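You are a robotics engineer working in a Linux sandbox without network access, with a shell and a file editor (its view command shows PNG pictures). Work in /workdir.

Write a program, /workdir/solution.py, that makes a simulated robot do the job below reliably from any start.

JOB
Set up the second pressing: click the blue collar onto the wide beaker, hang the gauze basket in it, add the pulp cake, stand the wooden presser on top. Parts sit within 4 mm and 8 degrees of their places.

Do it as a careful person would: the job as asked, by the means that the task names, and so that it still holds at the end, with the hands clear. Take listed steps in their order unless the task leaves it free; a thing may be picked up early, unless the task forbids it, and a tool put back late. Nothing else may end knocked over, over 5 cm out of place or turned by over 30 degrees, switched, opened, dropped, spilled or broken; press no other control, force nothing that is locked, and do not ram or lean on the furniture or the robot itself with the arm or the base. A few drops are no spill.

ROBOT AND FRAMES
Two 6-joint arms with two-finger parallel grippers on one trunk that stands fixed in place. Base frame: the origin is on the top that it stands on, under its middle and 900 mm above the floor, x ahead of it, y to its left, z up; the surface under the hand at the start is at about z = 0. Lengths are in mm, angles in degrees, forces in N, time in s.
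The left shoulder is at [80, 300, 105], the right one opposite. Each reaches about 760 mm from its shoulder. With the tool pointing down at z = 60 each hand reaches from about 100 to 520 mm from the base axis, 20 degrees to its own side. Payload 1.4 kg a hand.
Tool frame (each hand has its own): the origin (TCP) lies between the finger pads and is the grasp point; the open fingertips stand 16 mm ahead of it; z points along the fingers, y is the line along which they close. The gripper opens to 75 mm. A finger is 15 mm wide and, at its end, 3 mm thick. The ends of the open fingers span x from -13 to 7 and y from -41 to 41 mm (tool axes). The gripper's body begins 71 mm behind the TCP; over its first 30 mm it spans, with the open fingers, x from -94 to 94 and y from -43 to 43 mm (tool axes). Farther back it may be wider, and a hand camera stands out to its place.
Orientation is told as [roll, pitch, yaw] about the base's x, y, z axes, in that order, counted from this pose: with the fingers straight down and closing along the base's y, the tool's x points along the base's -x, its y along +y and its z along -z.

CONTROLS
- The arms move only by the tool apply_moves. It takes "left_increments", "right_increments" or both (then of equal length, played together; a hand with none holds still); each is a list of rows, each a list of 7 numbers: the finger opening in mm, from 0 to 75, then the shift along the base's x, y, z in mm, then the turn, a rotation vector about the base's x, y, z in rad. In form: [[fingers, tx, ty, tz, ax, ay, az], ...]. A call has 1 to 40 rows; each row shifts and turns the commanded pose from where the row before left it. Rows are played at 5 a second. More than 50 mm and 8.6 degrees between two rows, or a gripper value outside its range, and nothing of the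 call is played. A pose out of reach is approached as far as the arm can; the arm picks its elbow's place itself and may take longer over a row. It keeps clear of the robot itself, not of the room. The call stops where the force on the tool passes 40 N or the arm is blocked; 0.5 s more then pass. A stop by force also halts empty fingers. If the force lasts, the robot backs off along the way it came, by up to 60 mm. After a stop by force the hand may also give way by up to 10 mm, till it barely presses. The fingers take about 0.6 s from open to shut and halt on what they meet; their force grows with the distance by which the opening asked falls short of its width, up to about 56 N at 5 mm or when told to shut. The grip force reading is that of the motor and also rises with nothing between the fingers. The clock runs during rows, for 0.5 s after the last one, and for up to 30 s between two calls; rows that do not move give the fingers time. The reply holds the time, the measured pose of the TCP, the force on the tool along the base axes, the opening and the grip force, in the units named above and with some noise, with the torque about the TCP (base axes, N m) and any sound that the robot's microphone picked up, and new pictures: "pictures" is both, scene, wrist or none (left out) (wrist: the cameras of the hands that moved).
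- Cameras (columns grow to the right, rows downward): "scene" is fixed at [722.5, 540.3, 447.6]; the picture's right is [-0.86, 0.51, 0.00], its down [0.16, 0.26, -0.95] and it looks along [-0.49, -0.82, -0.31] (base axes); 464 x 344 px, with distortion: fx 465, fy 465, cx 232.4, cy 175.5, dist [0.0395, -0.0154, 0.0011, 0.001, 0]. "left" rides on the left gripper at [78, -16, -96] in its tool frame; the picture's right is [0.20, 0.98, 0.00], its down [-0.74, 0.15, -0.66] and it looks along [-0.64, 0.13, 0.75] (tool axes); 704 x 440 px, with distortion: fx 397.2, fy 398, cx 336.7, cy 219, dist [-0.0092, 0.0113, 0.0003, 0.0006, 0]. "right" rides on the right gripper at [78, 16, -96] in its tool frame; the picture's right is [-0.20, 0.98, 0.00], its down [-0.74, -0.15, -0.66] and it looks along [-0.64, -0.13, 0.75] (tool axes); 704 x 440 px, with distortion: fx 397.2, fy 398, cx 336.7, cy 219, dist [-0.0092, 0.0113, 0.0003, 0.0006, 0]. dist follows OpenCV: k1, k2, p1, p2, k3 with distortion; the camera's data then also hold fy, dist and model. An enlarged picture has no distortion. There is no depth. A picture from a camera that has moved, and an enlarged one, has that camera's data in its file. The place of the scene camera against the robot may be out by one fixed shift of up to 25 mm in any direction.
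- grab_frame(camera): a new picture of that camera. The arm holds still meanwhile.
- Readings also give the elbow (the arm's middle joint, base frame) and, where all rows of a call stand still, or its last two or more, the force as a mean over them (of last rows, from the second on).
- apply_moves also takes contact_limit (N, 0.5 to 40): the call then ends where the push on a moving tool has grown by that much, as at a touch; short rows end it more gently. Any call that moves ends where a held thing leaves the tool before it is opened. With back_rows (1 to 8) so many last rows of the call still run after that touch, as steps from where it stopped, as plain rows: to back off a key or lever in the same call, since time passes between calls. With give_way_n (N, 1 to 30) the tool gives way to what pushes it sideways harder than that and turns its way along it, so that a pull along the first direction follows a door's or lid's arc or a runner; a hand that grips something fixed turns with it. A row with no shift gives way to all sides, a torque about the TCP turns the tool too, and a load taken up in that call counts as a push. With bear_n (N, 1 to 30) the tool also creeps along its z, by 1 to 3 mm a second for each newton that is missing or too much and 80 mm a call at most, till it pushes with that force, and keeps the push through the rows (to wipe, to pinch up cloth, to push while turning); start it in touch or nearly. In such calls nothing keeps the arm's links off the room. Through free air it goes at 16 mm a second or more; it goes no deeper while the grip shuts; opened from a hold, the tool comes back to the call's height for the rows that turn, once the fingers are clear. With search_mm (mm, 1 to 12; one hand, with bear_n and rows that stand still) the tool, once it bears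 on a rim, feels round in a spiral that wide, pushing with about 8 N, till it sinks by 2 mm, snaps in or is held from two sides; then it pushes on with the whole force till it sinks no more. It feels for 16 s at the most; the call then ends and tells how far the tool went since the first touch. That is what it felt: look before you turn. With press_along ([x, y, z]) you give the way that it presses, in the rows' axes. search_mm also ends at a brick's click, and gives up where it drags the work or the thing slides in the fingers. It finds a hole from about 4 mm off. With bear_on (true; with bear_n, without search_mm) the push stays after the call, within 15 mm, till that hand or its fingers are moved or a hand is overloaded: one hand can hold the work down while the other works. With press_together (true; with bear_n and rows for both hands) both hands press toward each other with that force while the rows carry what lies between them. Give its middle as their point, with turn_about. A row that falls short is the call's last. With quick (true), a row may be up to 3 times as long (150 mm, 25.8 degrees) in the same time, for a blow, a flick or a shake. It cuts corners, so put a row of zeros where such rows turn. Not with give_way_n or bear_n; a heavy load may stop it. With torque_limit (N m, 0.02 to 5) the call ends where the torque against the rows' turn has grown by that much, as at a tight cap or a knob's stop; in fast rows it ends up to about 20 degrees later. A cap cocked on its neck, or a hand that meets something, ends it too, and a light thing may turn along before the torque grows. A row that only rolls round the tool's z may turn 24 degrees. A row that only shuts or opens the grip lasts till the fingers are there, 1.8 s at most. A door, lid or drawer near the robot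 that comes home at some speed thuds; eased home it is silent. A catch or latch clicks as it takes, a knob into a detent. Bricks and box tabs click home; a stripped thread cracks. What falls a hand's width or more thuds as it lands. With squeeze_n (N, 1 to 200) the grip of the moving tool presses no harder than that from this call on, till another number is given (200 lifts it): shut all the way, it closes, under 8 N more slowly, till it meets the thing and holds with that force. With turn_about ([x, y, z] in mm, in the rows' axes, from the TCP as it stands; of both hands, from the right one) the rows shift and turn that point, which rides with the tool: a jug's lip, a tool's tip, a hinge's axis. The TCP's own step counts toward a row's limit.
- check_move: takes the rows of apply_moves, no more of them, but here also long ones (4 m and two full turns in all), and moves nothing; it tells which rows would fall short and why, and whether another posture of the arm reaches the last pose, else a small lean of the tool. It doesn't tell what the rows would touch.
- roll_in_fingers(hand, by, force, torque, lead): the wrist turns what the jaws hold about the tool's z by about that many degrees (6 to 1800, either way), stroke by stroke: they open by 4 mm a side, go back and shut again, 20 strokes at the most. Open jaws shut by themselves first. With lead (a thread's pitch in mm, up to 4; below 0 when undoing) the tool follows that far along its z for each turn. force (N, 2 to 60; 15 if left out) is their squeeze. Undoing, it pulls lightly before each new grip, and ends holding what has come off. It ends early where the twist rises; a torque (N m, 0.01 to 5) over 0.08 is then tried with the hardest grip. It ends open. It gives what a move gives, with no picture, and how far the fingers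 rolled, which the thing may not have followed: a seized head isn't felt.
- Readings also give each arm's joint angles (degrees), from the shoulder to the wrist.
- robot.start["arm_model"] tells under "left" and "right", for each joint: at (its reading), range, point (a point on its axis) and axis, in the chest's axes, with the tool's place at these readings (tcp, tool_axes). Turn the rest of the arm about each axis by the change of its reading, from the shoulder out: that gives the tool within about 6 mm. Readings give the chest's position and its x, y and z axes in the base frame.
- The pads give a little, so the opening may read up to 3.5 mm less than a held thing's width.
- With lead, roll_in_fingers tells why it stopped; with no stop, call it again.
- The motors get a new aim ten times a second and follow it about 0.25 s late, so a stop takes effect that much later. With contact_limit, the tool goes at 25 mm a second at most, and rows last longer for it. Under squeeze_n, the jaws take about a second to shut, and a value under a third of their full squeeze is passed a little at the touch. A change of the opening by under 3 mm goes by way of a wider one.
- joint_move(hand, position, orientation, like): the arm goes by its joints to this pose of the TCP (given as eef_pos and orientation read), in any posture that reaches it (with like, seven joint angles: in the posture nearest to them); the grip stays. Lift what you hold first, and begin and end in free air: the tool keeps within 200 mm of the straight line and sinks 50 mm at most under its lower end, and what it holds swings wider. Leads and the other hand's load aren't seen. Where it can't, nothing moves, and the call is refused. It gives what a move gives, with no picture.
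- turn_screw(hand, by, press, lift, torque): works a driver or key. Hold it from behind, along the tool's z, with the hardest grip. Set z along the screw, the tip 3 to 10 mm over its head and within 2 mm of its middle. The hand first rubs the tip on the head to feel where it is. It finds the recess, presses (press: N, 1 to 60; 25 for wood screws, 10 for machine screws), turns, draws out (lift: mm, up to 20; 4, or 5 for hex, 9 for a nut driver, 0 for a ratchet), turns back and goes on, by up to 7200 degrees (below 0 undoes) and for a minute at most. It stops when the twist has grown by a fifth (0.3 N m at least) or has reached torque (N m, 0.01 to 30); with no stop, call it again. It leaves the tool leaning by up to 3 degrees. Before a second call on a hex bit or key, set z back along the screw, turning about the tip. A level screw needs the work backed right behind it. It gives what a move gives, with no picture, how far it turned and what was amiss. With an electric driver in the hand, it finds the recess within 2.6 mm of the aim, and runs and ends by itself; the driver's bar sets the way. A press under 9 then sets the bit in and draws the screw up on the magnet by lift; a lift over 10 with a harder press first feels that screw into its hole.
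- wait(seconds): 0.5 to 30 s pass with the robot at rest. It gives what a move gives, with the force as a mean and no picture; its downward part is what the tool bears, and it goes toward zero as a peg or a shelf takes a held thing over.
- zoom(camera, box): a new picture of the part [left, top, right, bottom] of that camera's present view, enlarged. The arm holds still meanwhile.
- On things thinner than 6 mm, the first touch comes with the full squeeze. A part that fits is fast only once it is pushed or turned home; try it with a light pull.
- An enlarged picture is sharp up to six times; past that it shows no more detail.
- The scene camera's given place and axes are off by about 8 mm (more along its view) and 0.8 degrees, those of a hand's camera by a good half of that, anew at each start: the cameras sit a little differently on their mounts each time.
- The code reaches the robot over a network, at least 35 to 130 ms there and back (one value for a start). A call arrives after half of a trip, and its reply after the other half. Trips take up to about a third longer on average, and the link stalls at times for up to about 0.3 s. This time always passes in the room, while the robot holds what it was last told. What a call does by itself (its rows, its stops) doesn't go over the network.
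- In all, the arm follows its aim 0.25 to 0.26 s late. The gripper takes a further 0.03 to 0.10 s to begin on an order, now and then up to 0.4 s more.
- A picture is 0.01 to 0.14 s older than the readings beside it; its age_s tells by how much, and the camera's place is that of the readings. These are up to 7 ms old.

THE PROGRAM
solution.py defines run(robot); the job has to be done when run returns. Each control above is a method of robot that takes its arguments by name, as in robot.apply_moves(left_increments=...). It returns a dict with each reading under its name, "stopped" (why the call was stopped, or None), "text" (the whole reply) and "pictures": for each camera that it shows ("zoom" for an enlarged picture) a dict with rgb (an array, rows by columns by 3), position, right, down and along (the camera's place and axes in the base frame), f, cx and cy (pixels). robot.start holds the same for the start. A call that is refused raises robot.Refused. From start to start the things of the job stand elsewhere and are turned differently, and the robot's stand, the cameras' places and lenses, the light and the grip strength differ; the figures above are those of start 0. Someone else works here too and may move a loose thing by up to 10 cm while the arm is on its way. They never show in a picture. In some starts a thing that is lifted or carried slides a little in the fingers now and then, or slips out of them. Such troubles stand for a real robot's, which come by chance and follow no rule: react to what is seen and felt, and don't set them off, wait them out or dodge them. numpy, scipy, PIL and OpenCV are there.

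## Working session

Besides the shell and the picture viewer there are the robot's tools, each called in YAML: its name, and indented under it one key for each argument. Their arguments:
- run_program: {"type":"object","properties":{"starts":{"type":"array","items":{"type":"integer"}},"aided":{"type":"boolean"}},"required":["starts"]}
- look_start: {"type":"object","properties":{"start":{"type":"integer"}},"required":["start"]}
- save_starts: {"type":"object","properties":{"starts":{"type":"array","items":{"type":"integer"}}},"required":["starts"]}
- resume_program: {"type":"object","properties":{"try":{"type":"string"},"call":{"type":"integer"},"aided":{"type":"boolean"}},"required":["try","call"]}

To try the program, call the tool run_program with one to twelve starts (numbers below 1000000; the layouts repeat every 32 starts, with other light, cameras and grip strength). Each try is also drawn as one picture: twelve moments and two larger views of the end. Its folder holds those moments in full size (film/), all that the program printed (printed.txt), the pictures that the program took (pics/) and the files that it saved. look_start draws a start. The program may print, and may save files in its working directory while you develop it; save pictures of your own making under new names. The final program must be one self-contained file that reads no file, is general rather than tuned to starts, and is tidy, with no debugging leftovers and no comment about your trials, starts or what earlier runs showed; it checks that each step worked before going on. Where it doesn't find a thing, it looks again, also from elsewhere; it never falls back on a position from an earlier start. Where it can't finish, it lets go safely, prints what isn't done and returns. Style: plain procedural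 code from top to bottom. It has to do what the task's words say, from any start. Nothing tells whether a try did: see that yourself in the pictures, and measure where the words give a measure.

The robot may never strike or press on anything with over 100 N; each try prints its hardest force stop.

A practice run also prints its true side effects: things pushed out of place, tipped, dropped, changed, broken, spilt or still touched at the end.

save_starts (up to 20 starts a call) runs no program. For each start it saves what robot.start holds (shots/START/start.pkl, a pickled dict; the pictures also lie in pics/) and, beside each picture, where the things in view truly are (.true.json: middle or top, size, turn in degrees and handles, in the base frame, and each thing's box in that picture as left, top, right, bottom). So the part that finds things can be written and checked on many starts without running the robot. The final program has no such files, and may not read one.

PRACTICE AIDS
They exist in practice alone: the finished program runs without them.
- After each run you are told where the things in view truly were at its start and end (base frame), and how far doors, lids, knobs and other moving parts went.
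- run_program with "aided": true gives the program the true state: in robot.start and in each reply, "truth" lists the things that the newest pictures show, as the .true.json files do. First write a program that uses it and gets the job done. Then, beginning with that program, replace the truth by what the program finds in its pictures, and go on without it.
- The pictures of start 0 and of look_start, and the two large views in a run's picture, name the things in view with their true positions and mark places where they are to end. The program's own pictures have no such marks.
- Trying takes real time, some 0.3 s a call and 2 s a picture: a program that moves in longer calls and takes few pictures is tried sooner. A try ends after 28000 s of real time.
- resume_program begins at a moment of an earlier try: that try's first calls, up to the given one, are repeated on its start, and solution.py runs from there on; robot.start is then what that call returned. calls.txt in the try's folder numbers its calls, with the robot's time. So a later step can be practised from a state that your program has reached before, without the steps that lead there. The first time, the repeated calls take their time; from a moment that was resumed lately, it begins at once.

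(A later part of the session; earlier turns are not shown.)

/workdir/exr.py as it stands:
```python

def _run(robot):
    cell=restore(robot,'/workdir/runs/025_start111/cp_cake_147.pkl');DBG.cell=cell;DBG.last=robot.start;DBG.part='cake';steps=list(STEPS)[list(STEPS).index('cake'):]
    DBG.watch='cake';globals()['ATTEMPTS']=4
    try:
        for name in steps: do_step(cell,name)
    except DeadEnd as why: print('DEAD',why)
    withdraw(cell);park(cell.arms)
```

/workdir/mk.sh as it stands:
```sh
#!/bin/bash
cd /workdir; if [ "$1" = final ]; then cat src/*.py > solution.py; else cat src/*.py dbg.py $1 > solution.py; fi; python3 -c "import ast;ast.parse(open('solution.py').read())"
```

```bash
cd /workdir && cat src/30_vision.py src/40_world.py
```

```text
# ---------------------------------------------------------------- pictures

def nominal_mount(hand):
    if hand == "right":
        return MOUNT_POSITION, MOUNT_AXES
    mirror = np.diag([1.0, -1.0, 1.0])
    return mirror @ MOUNT_POSITION, mirror @ MOUNT_AXES @ np.diag([-1.0, 1.0, 1.0])


def project(view, points, camera=None):
    """Pixels of points; those behind the camera or far outside its view land off the picture."""
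    position, axes = camera or view["camera"]
    local = (points - position) @ axes
    depth = np.maximum(local[..., 2], 1.0)
    x, y = np.clip(local[..., 0] / depth, -3, 3), np.clip(local[..., 1] / depth, -3, 3)
    fx, fy, cx, cy, k1, k2, p1, p2 = view["lens"]
    r2 = x * x + y * y
    k = 1 + k1 * r2 + k2 * r2 * r2
    return np.stack([cx + fx * (x * k + 2 * p1 * x * y + p2 * (r2 + 2 * x * x)),
                     cy + fy * (y * k + 2 * p2 * x * y + p1 * (r2 + 2 * y * y))], -1)


def sample(image, pixels):
    """The image's values at these pixels, zero outside it."""
    pixels = np.asarray(pixels, np.float32)
    grid = pixels if pixels.ndim == 3 else pixels.reshape(1, -1, 2)
    return cv2.remap(image, grid, None, cv2.INTER_LINEAR).reshape(pixels.shape[:-1])


def features(rgb):
    """Brightness and the three colours that matter, with the colour cast taken out."""
    image = rgb.astype(np.float32) + 1
    grey = image[::4, ::4].reshape(-1, 3)
    grey = grey[(np.ptp(grey, axis=1) < 0.35 * grey.max(1)) & (grey[:, 1] > 20) & (grey.max(1) < 240)]
    if len(grey) > 100:
        image = image / np.median(grey / grey[:, 1:2], axis=0)
    red, green, blue = cv2.split(image.astype(np.float32))
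    level = (red + green + blue) / 3
    light, blueness = np.sqrt(level + 10) / 5, (blue - (red + green) / 2) / (0.25 * level + 55)
    return dict(light=light, blue=blueness, steel=light - 1.5 * np.maximum(blueness - 0.3, 0),
                pulp=cv2.morphologyEx(light, cv2.MORPH_OPEN, cv2.getStructuringElement(cv2.MORPH_ELLIPSE, (7, 7))),
                wood=np.clip(2 * np.minimum(1.3 * (red - green), 1.3 * (green - blue)), -10, red - blue + 10)
                / (0.45 * level + 40),
                red=(red - green - np.abs(green - blue)) / (0.5 * level + 60))


def paint(mask, pixels, value=0.0):
    hull = cv2.convexHull(np.round(pixels.reshape(-1, 2) * 4).astype(np.int32))
    cv2.fillConvexPoly(mask, hull, value, shift=2)


def aim_view(view, tool, mount):
    """Sets where the picture was taken from, and marks the pixels that the fingers leave free."""
    view["tool"], view["camera"] = tool, compose(tool, mount)
    free = np.ones(view["light"].shape, np.float32)
    for side in (1, -1):
        for piece in FINGER_PIECES:
            paint(free, project(view, (piece + [0, view["opening"] / 2, 0]) * [1, side, 1], mount))
    view["free"] = cv2.erode(free, np.ones((7, 7)), borderValue=0)
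    return view


def hide(view, name, pose, see_inside=False):
    """A copy of the view in which this part's pixels are no longer free."""
    part, free = PARTS[name], np.ones_like(view["free"])
    rings = [project(view, place_points(pose, circle(r, z))) for r, z in part["profile"]]
    for lower, upper in zip(rings, rings[1:]):
        paint(free, np.vstack([lower, upper]))
    if see_inside or name == "collar":
        paint(free, project(view, place_points(pose, circle(*part["mouth"]))), 1.0)
    if "handle" in part:
        inner, outer, top, _ = part["handle"]
        box = np.array([[x, y, z] for x in (inner - 18, outer) for y in (-11, 11) for z in (top - 10, top + 1)])
        paint(free, project(view, place_points(pose, box)))
    return dict(view, free=view["free"] * cv2.erode(free, np.ones((7, 7))))


def trace_edges(image, pixels, normals, kinds, reach):
    """For each pixel, the offset along its normal to the best edge within reach, and that edge's strength."""
    steps = np.arange(-np.ceil(reach) - 4, np.ceil(reach) + 4.1, 0.5)
    along = pixels[:, None] + normals[:, None] * steps[None, :, None]
    across = normals[:, None, ::-1] * [1, -1]
    along = np.clip(along, 1, np.array(image.shape[::-1]) - 2.0)
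    profiles = sum(sample(image, along + k * across) for k in (-1, 0, 1)) / 3
    slope = 5.5 * gaussian_filter1d(profiles, 1.8, axis=1, order=1)
    ridge = -22 * gaussian_filter1d(profiles, 2.2, axis=1, order=2)
    kinds = kinds[:, None]
    answer = np.select([kinds == "outline", kinds == "hole", kinds == "ridge"], [-slope, slope, ridge], np.abs(slope))
    peaks = (answer >= np.roll(answer, 1, 1)) & (answer >= np.roll(answer, -1, 1)) & (np.abs(steps) <= reach)
    merit = peaks * answer / (np.abs(answer) + 0.25) * np.exp(-0.5 * (steps / reach) ** 2)
    best = np.clip(merit.argmax(1), 1, len(steps) - 2)
    rows = np.arange(len(pixels))
    before, at, after = answer[rows, best - 1], answer[rows, best], answer[rows, best + 1]
    fine = np.clip(0.25 * (after - before) / np.maximum(2 * at - before - after, 1e-6), -0.25, 0.25)
    return steps[best] + fine, np.where(merit.max(1) > 0, at, 0.0)


def calibrate_mount(hand, views):
    """Where the camera truly sits on the hand, from the outline of the fingers in several pictures."""
    position, axes = nominal_mount(hand)
    models = []
    for view in views:
        points, tangents = [], []
        for side in (1, -1):
            corners = (FINGER_OUTLINE + [0, view["opening"] / 2, 0]) * [1, side, 1]
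            for k, count in enumerate((8, 10, 1, 2, 5, 10) if view["opening"] > 45 else (8, 10)):
                points += [corners[k] + (i + 0.5) / count * (corners[k + 1] - corners[k]) for i in range(count)]
                tangents += [unit(corners[k + 1] - corners[k])] * count
        models.append((view, np.array(points), np.array(tangents)))

    shifts = np.mgrid[-14:15, -14:15, -14:15].reshape(3, -1).T
    score = 0
    for view, points, _ in models:
        light = cv2.GaussianBlur(view["light"], (0, 0), 0.8)
        edges = np.minimum(np.hypot(cv2.Sobel(light, -1, 1, 0), cv2.Sobel(light, -1, 0, 1)), 0.6)
        pixels = project(view, points[points[:, 2] > -20] - shifts[:, None], (position, axes))
        score = score + sample(cv2.GaussianBlur(edges, (0, 0), 1.5), pixels).sum(1)

    def mount(x):
        return position + x[:3], rotation(x[3:] / 100) @ axes

    x = np.r_[shifts[np.argmax(score)], 0.0, 0.0, 0.0]
    for reach in (6, 4, 3, 2, 2):
        normal_matrix, gradient = np.diag([0, 0, 0, 9.0, 9.0, 9.0]), -9 * np.r_[0, 0, 0, x[3:]]
        for view, points, tangents in models:
            pixels = project(view, points, mount(x))
            normals = unit(project(view, points + 0.1 * tangents, mount(x)) - pixels)[:, ::-1] * [1, -1]
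            offset, strength = trace_edges(view["light"], pixels, normals, np.array(["step"] * len(points)), reach)
            slopes = np.stack([((project(view, points, mount(x + d)) - pixels) * normals).sum(1) / 0.01
                               for d in 0.01 * np.eye(6)], 1)
            weight = np.minimum(strength / 0.15, 1) / (1 + (4 * offset / reach) ** 2)
            normal_matrix += slopes.T @ (weight[:, None] * slopes)
            gradient += slopes.T @ (weight * offset)
        x = x + np.linalg.solve(normal_matrix + 0.01 * np.eye(6), gradient)
    return mount(x)


# ---------------------------------------------------------------- finding parts

def visible_rings(view, name, pose):
    """Points of the part's rings that make an edge in this view: place, outward direction and kind."""
    part = PARTS[name]
    eye = pose[1].T @ (view["camera"][0] - pose[0])
    corners = np.array(part["profile"], float)
    solid = np.vstack([np.linspace(a, b, 2 + int(abs(b[1] - a[1]) / 3)) for a, b in zip(corners, corners[1:])])
    holes = np.array([ring[:2] for ring in part["rings"] if ring[2] == "hole"])
    points, kinds = [], []
    for radius, height, kind in part["rings"]:
        ring = circle(radius, height, int(30 + 1.3 * radius))
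        others = holes if kind == "hole" else solid[solid[:, 1] > height + 1] if kind == "step" else solid
        share = (others[:, 1] - eye[2]) / (height - eye[2])
        beyond = np.linalg.norm(eye[:2] + share[:, None, None] * (ring - eye)[:, :2], axis=2) - others[:, :1]
        if kind != "ridge":
            ring = ring[(beyond.max(0) < 0.05) if kind == "hole" else (beyond.min(0) > -0.05)]
        points.append(ring)
        kinds += [kind] * len(ring)
    points = np.vstack(points)
    return points, unit(points * [1, 1, 0]), np.array(kinds)


def fit_part(view, name, pose, doubt, reach=7.0):
    """Draws the part's rings onto the picture's edges.

    The given pose is the first guess, good to doubt = (mm of height, degrees of tilt).
    Returns the pose, the share of its edges that are in view, and the share of those that were found.
    """
    part = PARTS[name]
    pivot = part["search"][0] * UP
    prior = np.diag(1 / np.array([30, 30, doubt[0], np.radians(doubt[1]), np.radians(doubt[1])]) ** 2)

    def posed(x):
        axes = rotation([x[3], x[4], 0]) @ pose[1]
        return pose[0] + x[:3] + (pose[1] - axes) @ pivot, axes

    x = np.zeros(5)
    for width in np.r_[np.geomspace(reach, 2, 5), 2]:
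        points, outward, kinds = visible_rings(view, name, posed(x))
        pixels = project(view, place_points(posed(x), points))
        free = sample(view["free"], pixels) > 0.9
        if free.sum() < 12:
            return dict(name=name, pose=pose, seen=0.0, support=0.0)
        points, outward, kinds, pixels = points[free], outward[free], kinds[free], pixels[free]
        tangents = project(view, place_points(posed(x), points + 0.1 * np.cross(UP, outward))) - pixels
        normals = unit(tangents)[:, ::-1] * [1, -1]
        normals *= np.sign(((project(view, place_points(posed(x), points + 0.1 * outward)) - pixels)
                            * normals).sum(1) + 1e-9)[:, None]
        offset, strength = trace_edges(view[part["feature"]], pixels, normals, kinds, width)
        slopes = np.stack([((project(view, place_points(posed(x + d), points)) - pixels) * normals).sum(1) / d.sum()
                           for d in np.diag([0.01, 0.01, 0.01, 1e-4, 1e-4])], 1)
        rough = 0.5 + (name == "cake") * 250 / np.linalg.norm(view["camera"][0] - pose[0])
        step = np.zeros(5)
        for _ in range(4):
            miss = offset - slopes @ step
            weight = np.minimum(strength / 0.15, 1) / (1 + (miss / max(width / 3, rough)) ** 2) ** 2 / (2 * rough) ** 2
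            information = slopes.T @ (weight[:, None] * slopes)
            step = np.linalg.solve(information + prior, slopes.T @ (weight * offset) - prior @ x)
        x = x + step
    found = (np.abs(offset - slopes @ step) < 0.4 + rough) * np.clip(strength / 0.12, 0, 1)
    return dict(name=name, pose=posed(x), seen=free.mean(), support=found.mean(), information=information)


def spot_circles(view, name, around, span, height_doubt, count):
    """Places near `around` where the picture shows the part's circles, the clearest first."""
    height, radii = PARTS[name]["search"]
    step = max(np.clip((view["camera"][0][2] - around[2] - height) / 250, 0.7, 1.5), radii[0] / 45)
    ticks = np.arange(-span - radii[0], span + radii[0], step)
    grid = np.stack([*np.meshgrid(ticks, ticks), np.zeros((len(ticks),) * 2)], -1)
    pixels = project(view, around + grid + height * UP)
    flat = cv2.GaussianBlur(sample(view[PARTS[name]["feature"]], pixels), (0, 0), 0.8)
    gx, gy = cv2.Sobel(flat, -1, 1, 0), cv2.Sobel(flat, -1, 0, 1)
    damping = cv2.erode(sample(view["free"], pixels), np.ones((3, 3))) / (gx * gx + gy * gy + 0.15)
    cosine, sine = (gx * gx - gy * gy) * damping, 2 * gx * gy * damping
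    half = int(1.1 * radii[0] / step) + 4
    ky, kx = np.mgrid[-half:half + 1, -half:half + 1] * step
    twice = 2 * np.arctan2(ky, kx)
    scores = []
    scales = 1 + np.linspace(-1, 1, 5) * min(0.08, height_doubt / 80)
    for scale in scales:
        band = sum(np.exp(-0.5 * ((np.hypot(kx, ky) - scale * r) / (1.2 * step)) ** 2) for r in radii)
        band /= band.sum()
        scores.append(sum(cv2.filter2D(image, -1, (band * wave).astype(np.float32), borderType=cv2.BORDER_CONSTANT)
                          for image, wave in ((cosine, np.cos(twice)), (sine, np.sin(twice)))))
    score = np.max(scores, 0) * (np.linalg.norm(grid, axis=2) < span)
    peaks = np.argwhere((score == maximum_filter(score, int(12 / step))) & (score > 0.1))
    places = []
    for row, column in sorted(peaks, key=lambda peak: -score[tuple(peak)])[:count]:
        scale = scales[np.argmax([s[row, column] for s in scores])]
        eye = view["camera"][0]
        places.append(eye + (around + grid[row, column] + height * UP - eye) / scale - height * UP)
    return places


def surface(view, feature, pose, radii, height):
    """The feature's values where level circles on a part are in view."""
    pixels = project(view, place_points(pose, np.vstack([circle(r, height, 36) for r in radii])))
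    values = sample(view[feature], pixels)[sample(view["free"], pixels) > 0.9]
    return values if len(values) > 5 else np.zeros(1)


def find_handle(view, name, pose):
    """The pose turned so that its x points along the part's handle; None if the handle doesn't show."""
    inner, outer, height, colour = PARTS[name]["handle"]
    angles = np.arange(0, 360, 2.0)
    along, across = direction(angles)[:, None], direction(angles + 90)[:, None]
    spine = along * np.linspace(inner + 4, outer - 8, 12)[:, None] + height * UP
    shares = []
    for offsets in ((-6, 0, 6), (-24, 24)):
        pixels = project(view, place_points(pose, np.concatenate([spine + k * across for k in offsets], 1)))
        free = sample(view["free"], pixels) > 0.9
        shares.append(((sample(view[colour], pixels) > 0.5) & free).sum(1) / np.maximum(free.sum(1), 12))
    score = gaussian_filter1d(shares[0] - shares[1], 1, mode="wrap")
    return (pose[0], pose[1] @ about_z(angles[score.argmax()])) if score.max() > 0.55 else None


def looks_right(view, name, pose):
    """Whether the inside of a fitted outline has the part's colour."""
    if name == "collar":
        return np.mean(surface(view, "blue", pose, (46, 52, 58), 15) > 0.45) > 0.7
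    if name == "presser":
        return np.mean(surface(view, "wood", pose, (10, 20, 27), 15) > 0.45) > 0.7
    if name == "cake":
        top = surface(view, "light", pose, (4, 11, 18), 26)
        return np.percentile(top, 10) > 2.1 and np.std(top) < 0.25 or pose[0][2] > 30 and np.median(top) > 1.8
    return True


def detect(view, name, around, span, doubt=(8.0, 3.0), count=4):
    """All good sightings of a standing part with its foot near `around`, the best first."""
    sightings = []
    for place in spot_circles(view, name, around, span, doubt[0], count):
        fit = fit_part(view, name, (place, np.eye(3)), doubt)
        if fit["seen"] < 0.3 or fit["support"] < 0.5 or not looks_right(view, name, fit["pose"]):
            continue
        fit["score"] = fit["support"] * min(1.0, 0.3 + fit["seen"])
        turned = find_handle(view, name, fit["pose"]) if "handle" in PARTS[name] else None
        fit.update(pose=turned or fit["pose"], handle=turned is not None)
        sightings.append(fit)
    return sorted(sightings, key=lambda fit: -fit["score"])


# ---------------------------------------------------------------- keeping track of the counter

def take_view(arm):
    """A new picture from this hand, with the fingers marked in it."""
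    picture = play(arm, [np.zeros(6)], pictures="wrist")["pictures"][arm.hand]
    view = dict(features(picture["rgb"]), arm=arm, q=arm.q, opening=arm.opening,
                lens=(picture["f"], picture["fy"], picture["cx"], picture["cy"], *picture["dist"][:4]))
    arm.lens = view["lens"]
    return aim_view(view, tool_pose(arm), arm.mount)


def level(pose, height=None):
    """The pose stood upright, at the given height or its own."""
    return np.r_[pose[0][:2], pose[0][2] if height is None else height], about_z(heading(pose[1][:, 0]))


def record(cell, view, fit):
    """Keeps a sighting of a part that stands on the counter."""
    rough = {"cake": 5.0, "presser": 2.5}.get(fit["name"], 1.0)
    spread = (np.linalg.inv(fit["information"] + np.diag([1e-4, 1e-4, 1e-4, 10, 10]))
              + np.diag(np.square(rough * np.array([1, 1, 1, 0.015, 0.015]))))
    height, local = PARTS[fit["name"]]["search"][0], compose(invert(view["tool"]), fit["pose"])
    cell.sightings.append(dict(
        arm=view["arm"], q=view["q"], stand=(fit["name"], cell.moves[fit["name"]]), foot=fit["pose"][0], height=height,
        local=np.c_[place_points(local, height * UP), local[1][:, 2]], weight=np.linalg.cholesky(np.linalg.inv(spread)).T))


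def calibrate(cell):
    """Finds the arms' errors under which all sightings agree with parts that stand level on the counter."""
    stands = sorted({sighting["stand"] for sighting in cell.sightings})
    groups = []
    for arm in cell.arms:
        own = [sighting for sighting in cell.sightings if sighting["arm"] is arm]
        groups.append({key: np.array([sighting[key] for sighting in own]) for key in ("q", "height", "local", "weight")})
        groups[-1]["index"] = [stands.index(sighting["stand"]) for sighting in own]

    def misfit(x):
        misses = [x[:24]]
        for arm, scaled, group in zip(cell.arms, x[:24].reshape(2, 12), groups):
            set_errors(arm, ERROR_MEAN + ERROR_SPREAD * scaled)
            if group["index"]:
                position, axes = tool_pose(arm, group["q"])
                middle, axis = np.moveaxis(axes @ group["local"], 2, 0)
                expected = np.c_[x[24:].reshape(-1, 2)[group["index"]], group["height"]]
                miss = np.c_[position + middle - expected, np.cross(UP, axis)[:, :2]]
                misses.append((group["weight"] @ miss[..., None]).ravel())
        return np.concatenate(misses)

    feet = {sighting["stand"]: sighting["foot"] for sighting in cell.sightings}
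    x = np.concatenate([(arm.errors - ERROR_MEAN) / ERROR_SPREAD for arm in cell.arms]
                       + [feet[stand][:2] for stand in stands])
    for loss in ("linear", "soft_l1"):
        x = least_squares(misfit, x, loss=loss, f_scale=1.5, max_nfev=40).x
    misfit(x)
    for (name, moves), place in zip(stands, x[24:].reshape(-1, 2)):
        if moves == cell.moves[name]:
            cell.poses[name] = np.r_[place, 0.0], cell.poses[name][1]


def radius_of(name):
    return max(radius for radius, _ in PARTS[name]["profile"])


def height_of(name):
    return PARTS[name]["profile"][-1][1]


def set_pose(cell, name, pose):
    """Notes where a part is; whatever is stacked with it goes along."""
    cell.poses[name] = pose
    for other in cell.stack * (name in cell.stack):
        cell.poses[other] = np.r_[pose[0][:2], cell.poses[other][0][2]], cell.poses[other][1]
    cell.lost.discard(name)


def plausible(cell, fit, height, leeway):
    """Whether a sighting is at the expected height, and not where another part stands."""
    name, foot = fit["name"], fit["pose"][0]
    others = [other for other in cell.poses if other != name and other not in cell.lost and height < 20]
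    return abs(foot[2] - height) < leeway and all(
        apart(cell.poses[other][0], foot) > radius_of(name) + radius_of(other) - 25 for other in others)


def sightings_in(cell, name, views, height, leeway):
    """All clear sightings of a part in these pictures, each with its view."""
    found = []
    for view in views:
        aim_view(view, tool_pose(view["arm"], view["q"]), view["arm"].mount)
        for fit in detect(view, name, np.r_[view["camera"][0][:2], height], 380, count=5):
            if (fit["score"] > 0.7 and plausible(cell, fit, height, leeway)
                    and (fit["handle"] or name not in ("basket", "pot"))):
                found.append((view, fit))
    return found


def search(cell, name, views):
    """Looks for a part all over these pictures, and takes the place that most of them agree on."""
    height = cell.poses[name][0][2] if name in cell.stack[1:] else 0
    leeway = {"beaker": 14, "cake": 25}.get(name, 45)
    found = sightings_in(cell, name, views, height, leeway)
    groups = [[(view, fit) for view, fit in found if apart(fit["pose"][0], centre["pose"][0]) < 1.5 * leeway]
              for _, centre in found]
    if not groups:
        return
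    best = max(groups, key=lambda group: sum(fit["score"] - abs(fit["pose"][0][2] - height) / leeway / 2
                                             for _, fit in group))
    clearest = max((fit for _, fit in best), key=lambda fit: fit["score"] + fit["handle"])
    set_pose(cell, name, level(clearest["pose"], height))
    cell.moves[name] += 1
    if height == 0:
        for view, fit in best:
            record(cell, view, fit)
        calibrate(cell)


def find_clutter(cell, views):
    """Notes everything that may be one of the tall things on the counter."""
    for name in CLUTTER:
        for view, fit in sightings_in(cell, name, views, 0, 20):
            top = place_points(fit["pose"], height_of(name) * UP)
            ray = top - view["camera"][0]
            cell.clutter.append((name, level((top + ray * (height_of(name) - top[2]) / ray[2], fit["pose"][1]), 0)))


def views_from(arm, postures):
    views = []
    arm.grip = 0
    for q in postures:
        travel(arm, q)
        views.append(take_view(arm))
    travel(arm, PARKED)
    return views


def search_for_lost(cell, views):
    for name in ("collar", "basket", "presser", "beaker", "cake"):
        if name in cell.lost:
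            search(cell, name, views)


def survey(cell):
    """Finds the cameras' true places, the parts, and the arms' errors."""
    views = []
    for arm in cell.arms:
        glide(arm, (tool_pose(arm)[0] + [-30, 0, 90], rotation([0, -0.26, 0]) @ TOOL_DOWN), 20)
        travel(arm, FIRST_LOOK)
        own = [take_view(arm)] + views_from(arm, SURVEY)
        arm.mount = calibrate_mount(arm.hand, own)
        views += own
    search_for_lost(cell, views)
    for arm in sorted(cell.arms, key=lambda arm: arm.hand != "right"):
        if cell.lost:
            views += views_from(arm, WIDER_SURVEY)
            search_for_lost(cell, views)
    find_clutter(cell, views)
```

```bash
cd /workdir && cat src/50_plan.py dbg.py; cat res.py
```

```text
# ---------------------------------------------------------------- planning

def finger_points(opening, spacing=14):
    """Points on the fingers, in the tool frame."""
    heights, backs, thicknesses = np.array([(-53, -75, 24), (-35, -48, 16), (-14, -29, 6.7), (16.5, -5, 2.5)]).T
    return np.array([[x, side * (opening / 2 + y), z] for side in (1, -1) for z in np.arange(16.5, -54, -spacing)
                     for x in np.linspace(7.5, np.interp(z, heights, backs), 3)
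                     for y in (0, np.interp(z, heights, thicknesses))])


def body_points():
    """Points on the gripper's body, its camera and the fingers' carriages, in the tool frame."""
    return np.array([[x, y, -71] for x in np.linspace(-94, 94, 9) for y in (-43, -15, 15, 43)]
                    + [[94, y, -110] for y in (-43, 0, 43)]
                    + [[x, y, -53] for x in (-94, -65) for y in np.linspace(-60, 60, 7)])


def part_points(name):
    """Points round the part's body, and along its handle."""
    body = np.vstack([circle(radius, height, 6 + int(radius / 4)) for radius, height in PARTS[name]["profile"]])
    if "handle" not in PARTS[name]:
        return body, body[:1]
    inner, outer, top, _ = PARTS[name]["handle"]
    return body, np.array([[x, y, top - 10] for x in np.linspace(inner, outer, 5) for y in (-10, 10)])


def carried_points(arm):
    """Points on the hand and on its load, in the tool frame."""
    points = [finger_points(arm.opening if arm.load else arm.grip), body_points()]
    if arm.load:
        points.append(place_points(arm.load[1], np.vstack(part_points(arm.load[0]))))
    return np.vstack(points)


def safe_height(cell):
    return max([CLEAR] + [pose[0][2] + height_of(name) + 15 for name, pose in cell.poses.items()])


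def obstacles(cell, arm, poses, beside=None):
    """Upright cylinders (x, y, radius, top) round the robot and the things; of those at `beside`, only the handles."""
    cylinders = [[-20, 0, 40, 900]]
    for other in cell.arms:
        cylinders.append([*other.points[0][:2], 50, 150])
        if other is not arm:
            cylinders.append([*tool_pose(other, PARKED)[0][:2] - [60, 0], 90, 900])
    for name, pose in [*poses.items(), *cell.clutter]:
        if beside is None or apart(pose[0], beside) > 30:
            cylinders.append([*pose[0][:2], radius_of(name), pose[0][2] + height_of(name)])
        if "handle" in PARTS[name]:
            inner, outer, top, _ = PARTS[name]["handle"]
            spine = np.linspace([inner, 0, top], [outer - 8, 0, top], int((outer - inner) / 12))
            cylinders += [[x, y, 12, z + 1] for x, y, z in place_points(pose, spine)]
    return np.array(cylinders)


def spread_points(poses, points):
    return poses[0][..., None, :] + points @ np.swapaxes(poses[1], -1, -2)


def clearance(points, cylinders):
    """The least distance from each set of points to the cylinders."""
    beside = np.linalg.norm(points[..., None, :2] - cylinders[:, :2], axis=-1) - cylinders[:, 2]
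    return np.maximum(beside, points[..., None, 2] - cylinders[:, 3]).min((-2, -1))


def crowding(gap, wanted=25):
    return np.maximum(0, 1 - gap / wanted) ** 2 * 20 + 100 * (gap < 3)


def overreach(points):
    """How far each set of points on the gripper's body goes toward things whose places aren't known."""
    return np.maximum(0, points[..., 0].max(-1) - FAR_SIDE) / 3 + np.maximum(0, LOW_DISHES - points[..., 2].min(-1)) / 3


def grasp_pose(name, foot, yaw, pitch, side):
    """The tool's pose on a part with its foot at `foot`: heading `yaw`, fingers leaning ahead by `pitch`."""
    radius, height = STEPS[name]["pinch"]
    axes = about_z(yaw) @ rotation([0, -np.radians(pitch), 0]) @ TOOL_DOWN
    return foot + side * radius * axes[:, 1] + height * UP - STEPS[name]["depth"] * axes[:, 2], axes


def hover_height(name):
    """How far over its grasp the hand has a last look at a part."""
    return height_of(name) - STEPS[name]["pinch"][1] - STEPS[name]["depth"] + 32


def strain(arm, q):
    """How near these postures come to the joints' limits, the arm's own base and the mast."""
    margin = np.minimum(q - arm.low, arm.high - q).min(-1)
    return np.maximum(0, 6 - margin) + 2 * np.maximum(0, q[..., 2] - 128) + 2 * np.maximum(0, q[..., 0] - 74)


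def end_costs(arm, name, foot, lift, yaws, pitch, side):
    """For each heading: the grasp pose at this foot, the postures above it and just under it, and their cost."""
    poses = tuple(map(np.array, zip(*(grasp_pose(name, foot, yaw, pitch, side) for yaw in yaws))))
    low, low_miss = solve(arm, raised(poses, -5))
    high, high_miss = solve(arm, raised(poses, lift), low)
    outward = poses[0] - arm.points[0]
    askew = (yaws - heading(outward) + 180) % 360 - 180
    cost = (20 * (low_miss + high_miss) + np.maximum(strain(arm, low), strain(arm, high)) + (askew / 45) ** 2
            + np.maximum(0, np.hypot(outward[:, 0], outward[:, 1]) - 280) / 40)
    return poses, np.stack([high, low, high], 1), cost


def best_in_reach(options):
    options = sorted(options, key=lambda option: option.cost)[:25]
    return next((option for option in options if can_reach(option.arm, option.way)), options[0])


def plan_transfer(cell, name, held=None):
    """The hand, the grasp and the heading at the far end that reach best and keep the most room.

    With `held`, the plan by which the part was picked up, only the far end is chosen anew.
    """
    step, start = STEPS[name], held.start if held else cell.poses[name]
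    base = cell.poses[step["onto"]][0]
    lowest = step["seat"] + 22 * (name == "cake")
    others = {other: pose for other, pose in cell.poses.items() if other != name}
    waiting = np.array([[*pose[0][:2], 30, 200] for other, pose in others.items() if other not in cell.stack]
                       + [[0, 0, 0, 0]])
    fingers, body = finger_points(step["opening"]), body_points()
    yaws = np.arange(-180, 180, 15.0)
    turns = (np.arange(len(yaws)) - np.arange(len(yaws))[:, None]) % len(yaws)
    handles = spread_points((base + lowest * UP, np.array([about_z(turn + 180) @ start[1] for turn in yaws])),
                            part_points(name)[1])
    grasps = [(held.arm, held.side, held.pitch)] if held else [
        (arm, side, pitch) for arm in cell.arms for side in (1, -1)[:1 + (step["pinch"][0] > 0)] for pitch in PITCHES]
    options = []
    for arm, side, pitch in grasps:
        at_start, at_end = obstacles(cell, arm, cell.poses, start[0]), obstacles(cell, arm, others, base)
        picks, pick_ways, pick_cost = end_costs(arm, name, start[0], hover_height(name), yaws, pitch, side)
        puts, put_ways, put_cost = end_costs(arm, name, base + lowest * UP, step["entry"] - lowest + 20, yaws, pitch, side)
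        pick_cost += crowding(clearance(spread_points(picks, np.vstack([fingers, body])), at_start))
        pick_cost += overreach(spread_points(picks, body))
        put_cost += crowding(clearance(spread_points(puts, body), at_end))
        put_cost += crowding(clearance(spread_points(puts, fingers), at_end), 12)
        handle_cost = crowding(clearance(handles, at_end)) + crowding(clearance(handles, waiting), 90) / 2
        if held:
            pick_cost = np.where(yaws == held.pick_yaw, 0, np.inf)
        cost = pick_cost[:, None] + put_cost + handle_cost[turns] * ("handle" in PARTS[name])
        for first, last in zip(*np.unravel_index(np.argsort(cost, None)[:3], cost.shape)):
            options.append(SimpleNamespace(
                cost=cost[first, last] + ((pitch - step["pitch"]) / 8) ** 2, arm=arm, name=name, start=start, base=base,
                side=side, pitch=pitch, pick_yaw=yaws[first], put_yaw=yaws[last],
                way=[*pick_ways[first][:0 if held else 3], *put_ways[last][:2]]))
    return best_in_reach(options)


def plan_nudge(cell):
    """The hand, its axes and its lowest point with which the shut fingers fit best between the cake and the basket."""
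    basket = cell.poses["basket"][0]
    offset = (cell.poses["cake"][0] - basket) * [1, 1, 0]
    leans = np.radians(np.arange(-30, 31, 10))
    axes = np.array([rotation([a, b, 0]) @ about_z(yaw) @ TOOL_DOWN for yaw in range(0, 360, 15) for a in leans for b in leans])
    fingers = finger_points(0, 3)
    tips = fingers[np.argmin(axes[:, 2] @ fingers.T, 1)] * [1, 0, 1]
    positions = nudge_spot(offset) - (axes @ tips[..., None])[..., 0]
    points = spread_points((positions, axes), fingers)
    to_wall = np.where(points[..., 2] < height_of("basket") + 3, 37 - apart(points, 0), 9).min(1)
    to_cake = np.where(points[..., 2] < CAKE_TOP, apart(points, offset) - radius_of("cake"), 9).min(1)
    options = []
    for arm in cell.arms:
        low, low_miss = solve(arm, (basket + positions, axes))
        high, high_miss = solve(arm, (basket + positions + 45 * UP, axes), low)
        body = spread_points((basket + positions, axes), body_points())
        cost = (4 * np.maximum(0, 1.5 - to_wall) + 4 * np.maximum(0, 1.5 - to_cake) + 20 * (low_miss + high_miss)
                + strain(arm, low) + strain(arm, high) + np.abs(low[:, 5]) / 90
                + crowding(clearance(body, obstacles(cell, arm, cell.poses))))
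        options += [SimpleNamespace(cost=cost[i], arm=arm, axes=axes[i], tip=tips[i], way=[high[i], low[i]])
                    for i in np.argsort(cost)[:10]]
    return best_in_reach(options)


def nudge_spot(offset):
    """Where the fingertips go down beside a cake that lies off the middle, from the basket's foot."""
    return unit(offset) * min(np.linalg.norm(offset) + radius_of("cake") + 5, 34) + (CAKE_TOP - 6) * UP


def free_pixels(arm):
    """Which pixels of the hand's camera the fingers and their load leave free."""
    view = dict(light=np.empty((440, 704)), lens=arm.lens, opening=arm.grip if arm.load is None else arm.opening)
    aim_view(view, (np.zeros(3), np.eye(3)), arm.mount)
    return hide(view, *arm.load) if arm.load else view


def viewpoint(cell, arm, name, near, earlier, steep):
    """The posture closest to `near` that is above everything and shows the whole of the part.

    It keeps away from earlier ones, and shows more of the surroundings the more there are of those.
    """
    scatter = np.array([14, 14, 16, 14, 10, 22])
    q = np.clip(near + np.random.default_rng(len(earlier)).normal(size=(6000, 6)) * scatter, arm.low, arm.high)
    tools = tool_pose(arm, q)
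    view, pose, (height, radii) = free_pixels(arm), cell.poses[name], PARTS[name]["search"]
    margins = (0, 12) if steep else (0, 12 + 40 * len(earlier))
    ring = np.vstack([place_points(pose, circle(radii[0] + margin, height, 18)) for margin in margins])
    shown = sample(view["free"], project(view, (ring - tools[0][:, None]) @ tools[1])).mean(1)
    rays = place_points(pose, height * UP) - spread_points(tools, arm.mount[0][None])[:, 0]
    distance = np.linalg.norm(rays, axis=1)
    cost = np.square((q - near) / scatter).sum(1) / 4 + 14 * (1 - shown) + distance / 60 + strain(arm, q) / 3
    cost += steep * np.degrees(np.arccos(-rays[:, 2] / distance)) / 3
    for posture in earlier:
        cost += 6 * np.exp(-np.square((q - posture) / scatter).sum(1) / 4)
    points = spread_points(tools, carried_points(arm))
    cost += 2 * np.maximum(0, safe_height(cell) - points[..., 2].min(1)) + overreach(points)
    best = np.argsort(cost)[:150]
    best = best[np.argsort(cost[best] + crowding(clearance(points[best], obstacles(cell, arm, cell.poses))))]
    return next((posture for posture in q[best[:12]] if can_reach(arm, [posture])), q[best[0]])




# ======== development hooks
import pickle,time,functools,os
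np.set_printoptions(precision=1,suppress=True,linewidth=220)
DBG=SimpleNamespace(truth={},views=[],n=0,cell=None,t0=time.time(),depth=0,calls=0)
NAMES={'collar':'blue collar','beaker':'wide steel beaker','basket':'gauze basket','cake':'pulp cake','presser':'wooden presser','tumbler':'steel tumbler','pot':'steel pot'}
def truepose(t,n):
    o={'collar':32.5,'basket':35.5}.get(n,0);c=np.array(t['centre'],float)-o*direction(np.array(t['yaw'],float));c[2]=t['foot_top_z'][0];return c
def tru(n):
    t=DBG.truth.get(NAMES[n]);return None if t is None else truepose(t,n)
def rel(n):
    a,b=tru(n),tru(STEPS[n]['onto'])
    return None if a is None or b is None else a-b-STEPS[n]['seat']*UP
def say(*a): print('  '*DBG.depth+' '.join(str(round(float(x),2)) if isinstance(x,(float,np.floating)) else str(x) for x in a))
_note=note
def note(arm,reply):
    _note(arm,reply);DBG.calls+=1
    for t in reply.get('truth') or []: DBG.truth[t['name']]=t
    DBG.last=reply
    if arm.load and NAMES[arm.load[0]] in [t['name'] for t in reply.get('truth') or []]:
        t=DBG.truth[NAMES[arm.load[0]]];T=tool_pose(arm)
        say('      H',DBG.calls-2,'rel',rel(arm.load[0]),'t',reply.get('time_s'),'z',round(T[0][2]),'inhand',T[1].T@(np.array(t['centre'])-T[0]),'tilt',t.get('tilt'),'open',arm.opening)
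    if getattr(DBG,'watch',None) and reply.get('truth'): say('      W',DBG.calls-2,'tip',place_points(tool_pose(arm),np.array([4,0,16.5]))-tru('basket'),'rel',rel(DBG.watch),'basket',tru('basket'),'F',reply[arm.hand+'_force'])
    if reply.get('stopped'): say('STOPPED',DBG.calls-2,reply['stopped'],reply[arm.hand+'_force'])
    for l in reply.get('text','').splitlines():
        if not l.startswith(('left','right','time_s','chest','truth','stopped')) and reply is not arm.robot.start and 'picture' not in l and len(l)<300 and l.strip(): say('TEXT',l)
    return reply
_take=take_view
def take_view(arm):
    v=_take(arm);v['rgb']=DBG.last['pictures'][arm.hand]['rgb'];v['id']=len(DBG.views)+DBG.first;v['fits']=[];v['load']=arm.load;v['truth']=dict(DBG.truth);v['offsets']=arm.offsets;DBG.views.append(v)
    if v['id']>9: say('view',v['id'],'call',DBG.calls-2,'tcp',tool_pose(arm)[0],'open',arm.opening,'F',DBG.last[arm.hand+'_force'],DBG.last[arm.hand+'_gripper_force'],*[f"{n} {tru(n)} t{DBG.truth[NAMES[n]].get('tilt','')}" for n in NAMES if tru(n) is not None and n==DBG.part])
    return v
_fit=fit_part
def fit_part(view,name,pose,*a,**k):
    f=_fit(view,name,pose,*a,**k)
    if 'fits' in view and (f['support']>.6 or not DBG.indetect):
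        view['fits'].append((f,view['camera']))
        if view['id']>9 and not DBG.insearch and (not DBG.indetect or abs(f['pose'][0][2]-pose[0][2])<15):
            say('  fit',name,'seen',f['seen'],'sup',f['support'],f['pose'][0],'tilt',np.degrees(f['pose'][1][:2,2]),'moved',f['pose'][0]-pose[0],'err',None if tru(name) is None else f['pose'][0]-tru(name))
    return f
DBG.indetect=DBG.insearch=False
def flag(fn,key):
    def w(*a,**k):
        setattr(DBG,key,True)
        try: return fn(*a,**k)
        finally: setattr(DBG,key,False)
    return w
detect=flag(detect,'indetect');sightings_in=flag(sightings_in,'insearch')
_play=play
def play(arm,*a,**k):
    r=_play(arm,*a,**k);DBG.cmd=arm.command;return r
_follow=follow
def follow(arm,path):
    if len(path)>8 and DBG.cell is not None:
        z=spread_points(tool_pose(arm,np.vstack([arm.q,path])),carried_points(arm))[...,2].min(1)
        if z.min()<min(z[0],z[-1],120)-8: say('DIP',z[0],z.min(),z[-1])
    _follow(arm,path);m=path[-1]-arm.q
    if np.linalg.norm(arm.command[0]-DBG.cmd[0])>4: say('REBASE',arm.command[0]-DBG.cmd[0])
    if np.abs(m).max()>1.5: say('MISS',DBG.calls-2,m,'F',DBG.last[arm.hand+'_force'])
_relax=relax
def relax(arm):
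    say('relax',arm.command[0]-chain(arm,arm.q)[0][0],'F',DBG.last.get(arm.hand+'_force'));_relax(arm)
def checkpoint(cell,tag):
    r=cell.arms[0].robot
    for x in cell.arms: x.robot=None
    pickle.dump((cell,DBG.truth),open('cp_%s_%d.pkl'%(tag,DBG.calls-2),'wb'))
    for x in cell.arms: x.robot=r
def restore(robot,f):
    cell,DBG.truth=pickle.load(open(f,'rb'));DBG.calls=int(f[:-4].split('_')[-1])+2
    for x in cell.arms: x.robot=robot
    DBG.first=10;return cell
DBG.first=0;DBG.part=None
def traced(fn):
    def w(*a,**k):
        if a and hasattr(a[0],'poses'): DBG.cell=a[0]
        if fn.__name__=='do_step': DBG.part=a[1]
        if fn.__name__=='withdraw': checkpoint(a[0],DBG.part)
        if fn.__name__ not in('seat_errors','line_up','lower','swerve','withdraw'): say('>',fn.__name__,*[x for x in a if isinstance(x,str)],'t',round(time.time()-DBG.t0))
        DBG.depth+=1
        try: r=fn(*a,**k)
        finally: DBG.depth-=1
        if fn.__name__=='survey':
            c=a[0];say('errors',*[x.errors for x in c.arms])
            for n,p in c.poses.items(): say(n,p[0],round(heading(p[1][:,0])),len([s for s in c.sightings if s['stand'][0]==n]),'err',None if tru(n) is None else p[0]-tru(n))
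            say('clutter',*[f'{n} {p[0][:2]} {heading(p[1][:,0]):.0f};' for n,p in c.clutter])
        elif fn.__name__=='seat_errors': say('SEAT',a[2],r,'true',rel(a[2]),DBG.truth.get(NAMES[a[2]],{}).get('tilt'))
        elif fn.__name__=='line_up':
            pl=a[1];est=compose(tool_pose(pl.arm),pl.arm.load[1])[0]-STEPS[pl.name]['seat']*UP
            if rel(pl.name) is not None: say('LINE',pl.name,r,'err',est-pl.base-rel(pl.name),'pre',est-a[0].poses[STEPS[pl.name]['onto']][0]-rel(pl.name))
        elif fn.__name__=='lower': say('LOWER',a[0].name,r,'rel',rel(a[0].name),'est',compose(tool_pose(a[0].arm),a[0].arm.load[1])[0]-a[0].base-STEPS[a[0].name]['seat']*UP)
        elif fn.__name__=='plan_nudge': say('plan',r.arm.hand,r.cost,'z',r.axes[:,2]*57,'y',heading(r.axes[:,1]),r.tip,r.way[1])
        elif fn.__name__=='swerve':
            if r.any(): say('SWERVE',r)
        elif fn.__name__=='plan_transfer': say('plan',r.arm.hand,*[f'{k} {v:.1f}' for k,v in vars(r).items() if k not in('arm','name','start','way','base')])
        elif isinstance(r,(bool,np.bool_,str)) and r is not True: say('<',fn.__name__,r)
        return r
    return w
for _n in('survey','plan_transfer','pick','put','sight','find','in_place','seat_errors','line_up','lower','swerve','do_step','withdraw','nudge','plan_nudge'):
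    if _n in globals(): globals()[_n]=traced(globals()[_n])
def show(v):
    im=(255*(v['rgb'][:,:,::-1]/255)**.75*(0.75+.25*v['free'][...,None])).astype(np.uint8).copy()
    for f,cam in v['fits']:
        w=dict(v,camera=cam);pts,_,_=visible_rings(w,f['name'],f['pose']);u=project(w,place_points(f['pose'],pts))
        for x in u[::2]: cv2.circle(im,(int(x[0]*8),int(x[1]*8)),6,(0,255,0) if f['support']>.7 else (0,0,255),-1,cv2.LINE_AA,3)
    cv2.putText(im,str(v['id']),(5,25),0,.8,(0,255,255),2);return im
_run=run
def run(robot):
    try: _run(robot)
    except Exception:
        import traceback;print('CRASH',traceback.format_exc()[-1500:])
    finally:
        os.makedirs('dv',exist_ok=True)
        for v in DBG.views: cv2.imwrite('dv/%02d.jpg'%v['id'],show(v),[1,88])
        pickle.dump([dict({k:v[k] for k in('id','q','opening','lens','tool','camera','load','truth','offsets')},hand=v['arm'].hand,mount=v['arm'].mount,fits=[f for f,_ in v['fits']],png=cv2.imencode('.png',v['rgb'])[1]) for v in DBG.views],open('views.pkl','wb'))
        say('END',*[f'{n} {rel(n)} t{DBG.truth.get(NAMES[n],{}).get("tilt")};' for n in STEPS]);say('done',round(time.time()-DBG.t0));print(('\n'*2500))
"""res.py RUN CPNAME [extra code] : builds solution.py to go on from that checkpoint; prints the call number"""
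import sys,glob,os
d=glob.glob('runs/%s*'%sys.argv[1])[0];cp=sys.argv[2];n=int(cp.split('_')[-1]);part=cp.split('_')[0]
L=[l.split() for l in open(d+'/calls.txt') if 'apply_moves' in l]
extra=sys.argv[3] if len(sys.argv)>3 else ''
open('exr.py','w').write(f'''
def _run(robot):
    cell=restore(robot,'/workdir/{d}/cp_{cp}.pkl');DBG.cell=cell;DBG.last=robot.start;DBG.part='{part}';steps=list(STEPS)[list(STEPS).index('{part}'):]
    {extra}
    try:
        for name in steps: do_step(cell,name)
    except DeadEnd as why: print('DEAD',why)
    withdraw(cell);park(cell.arms)
''')
os.system('./mk.sh exr.py');print(os.path.basename(d),'call',L[n-1][0])
```

```bash
cd /workdir && ./mk.sh && wc -l solution.py
```

```text
1514 solution.py
```

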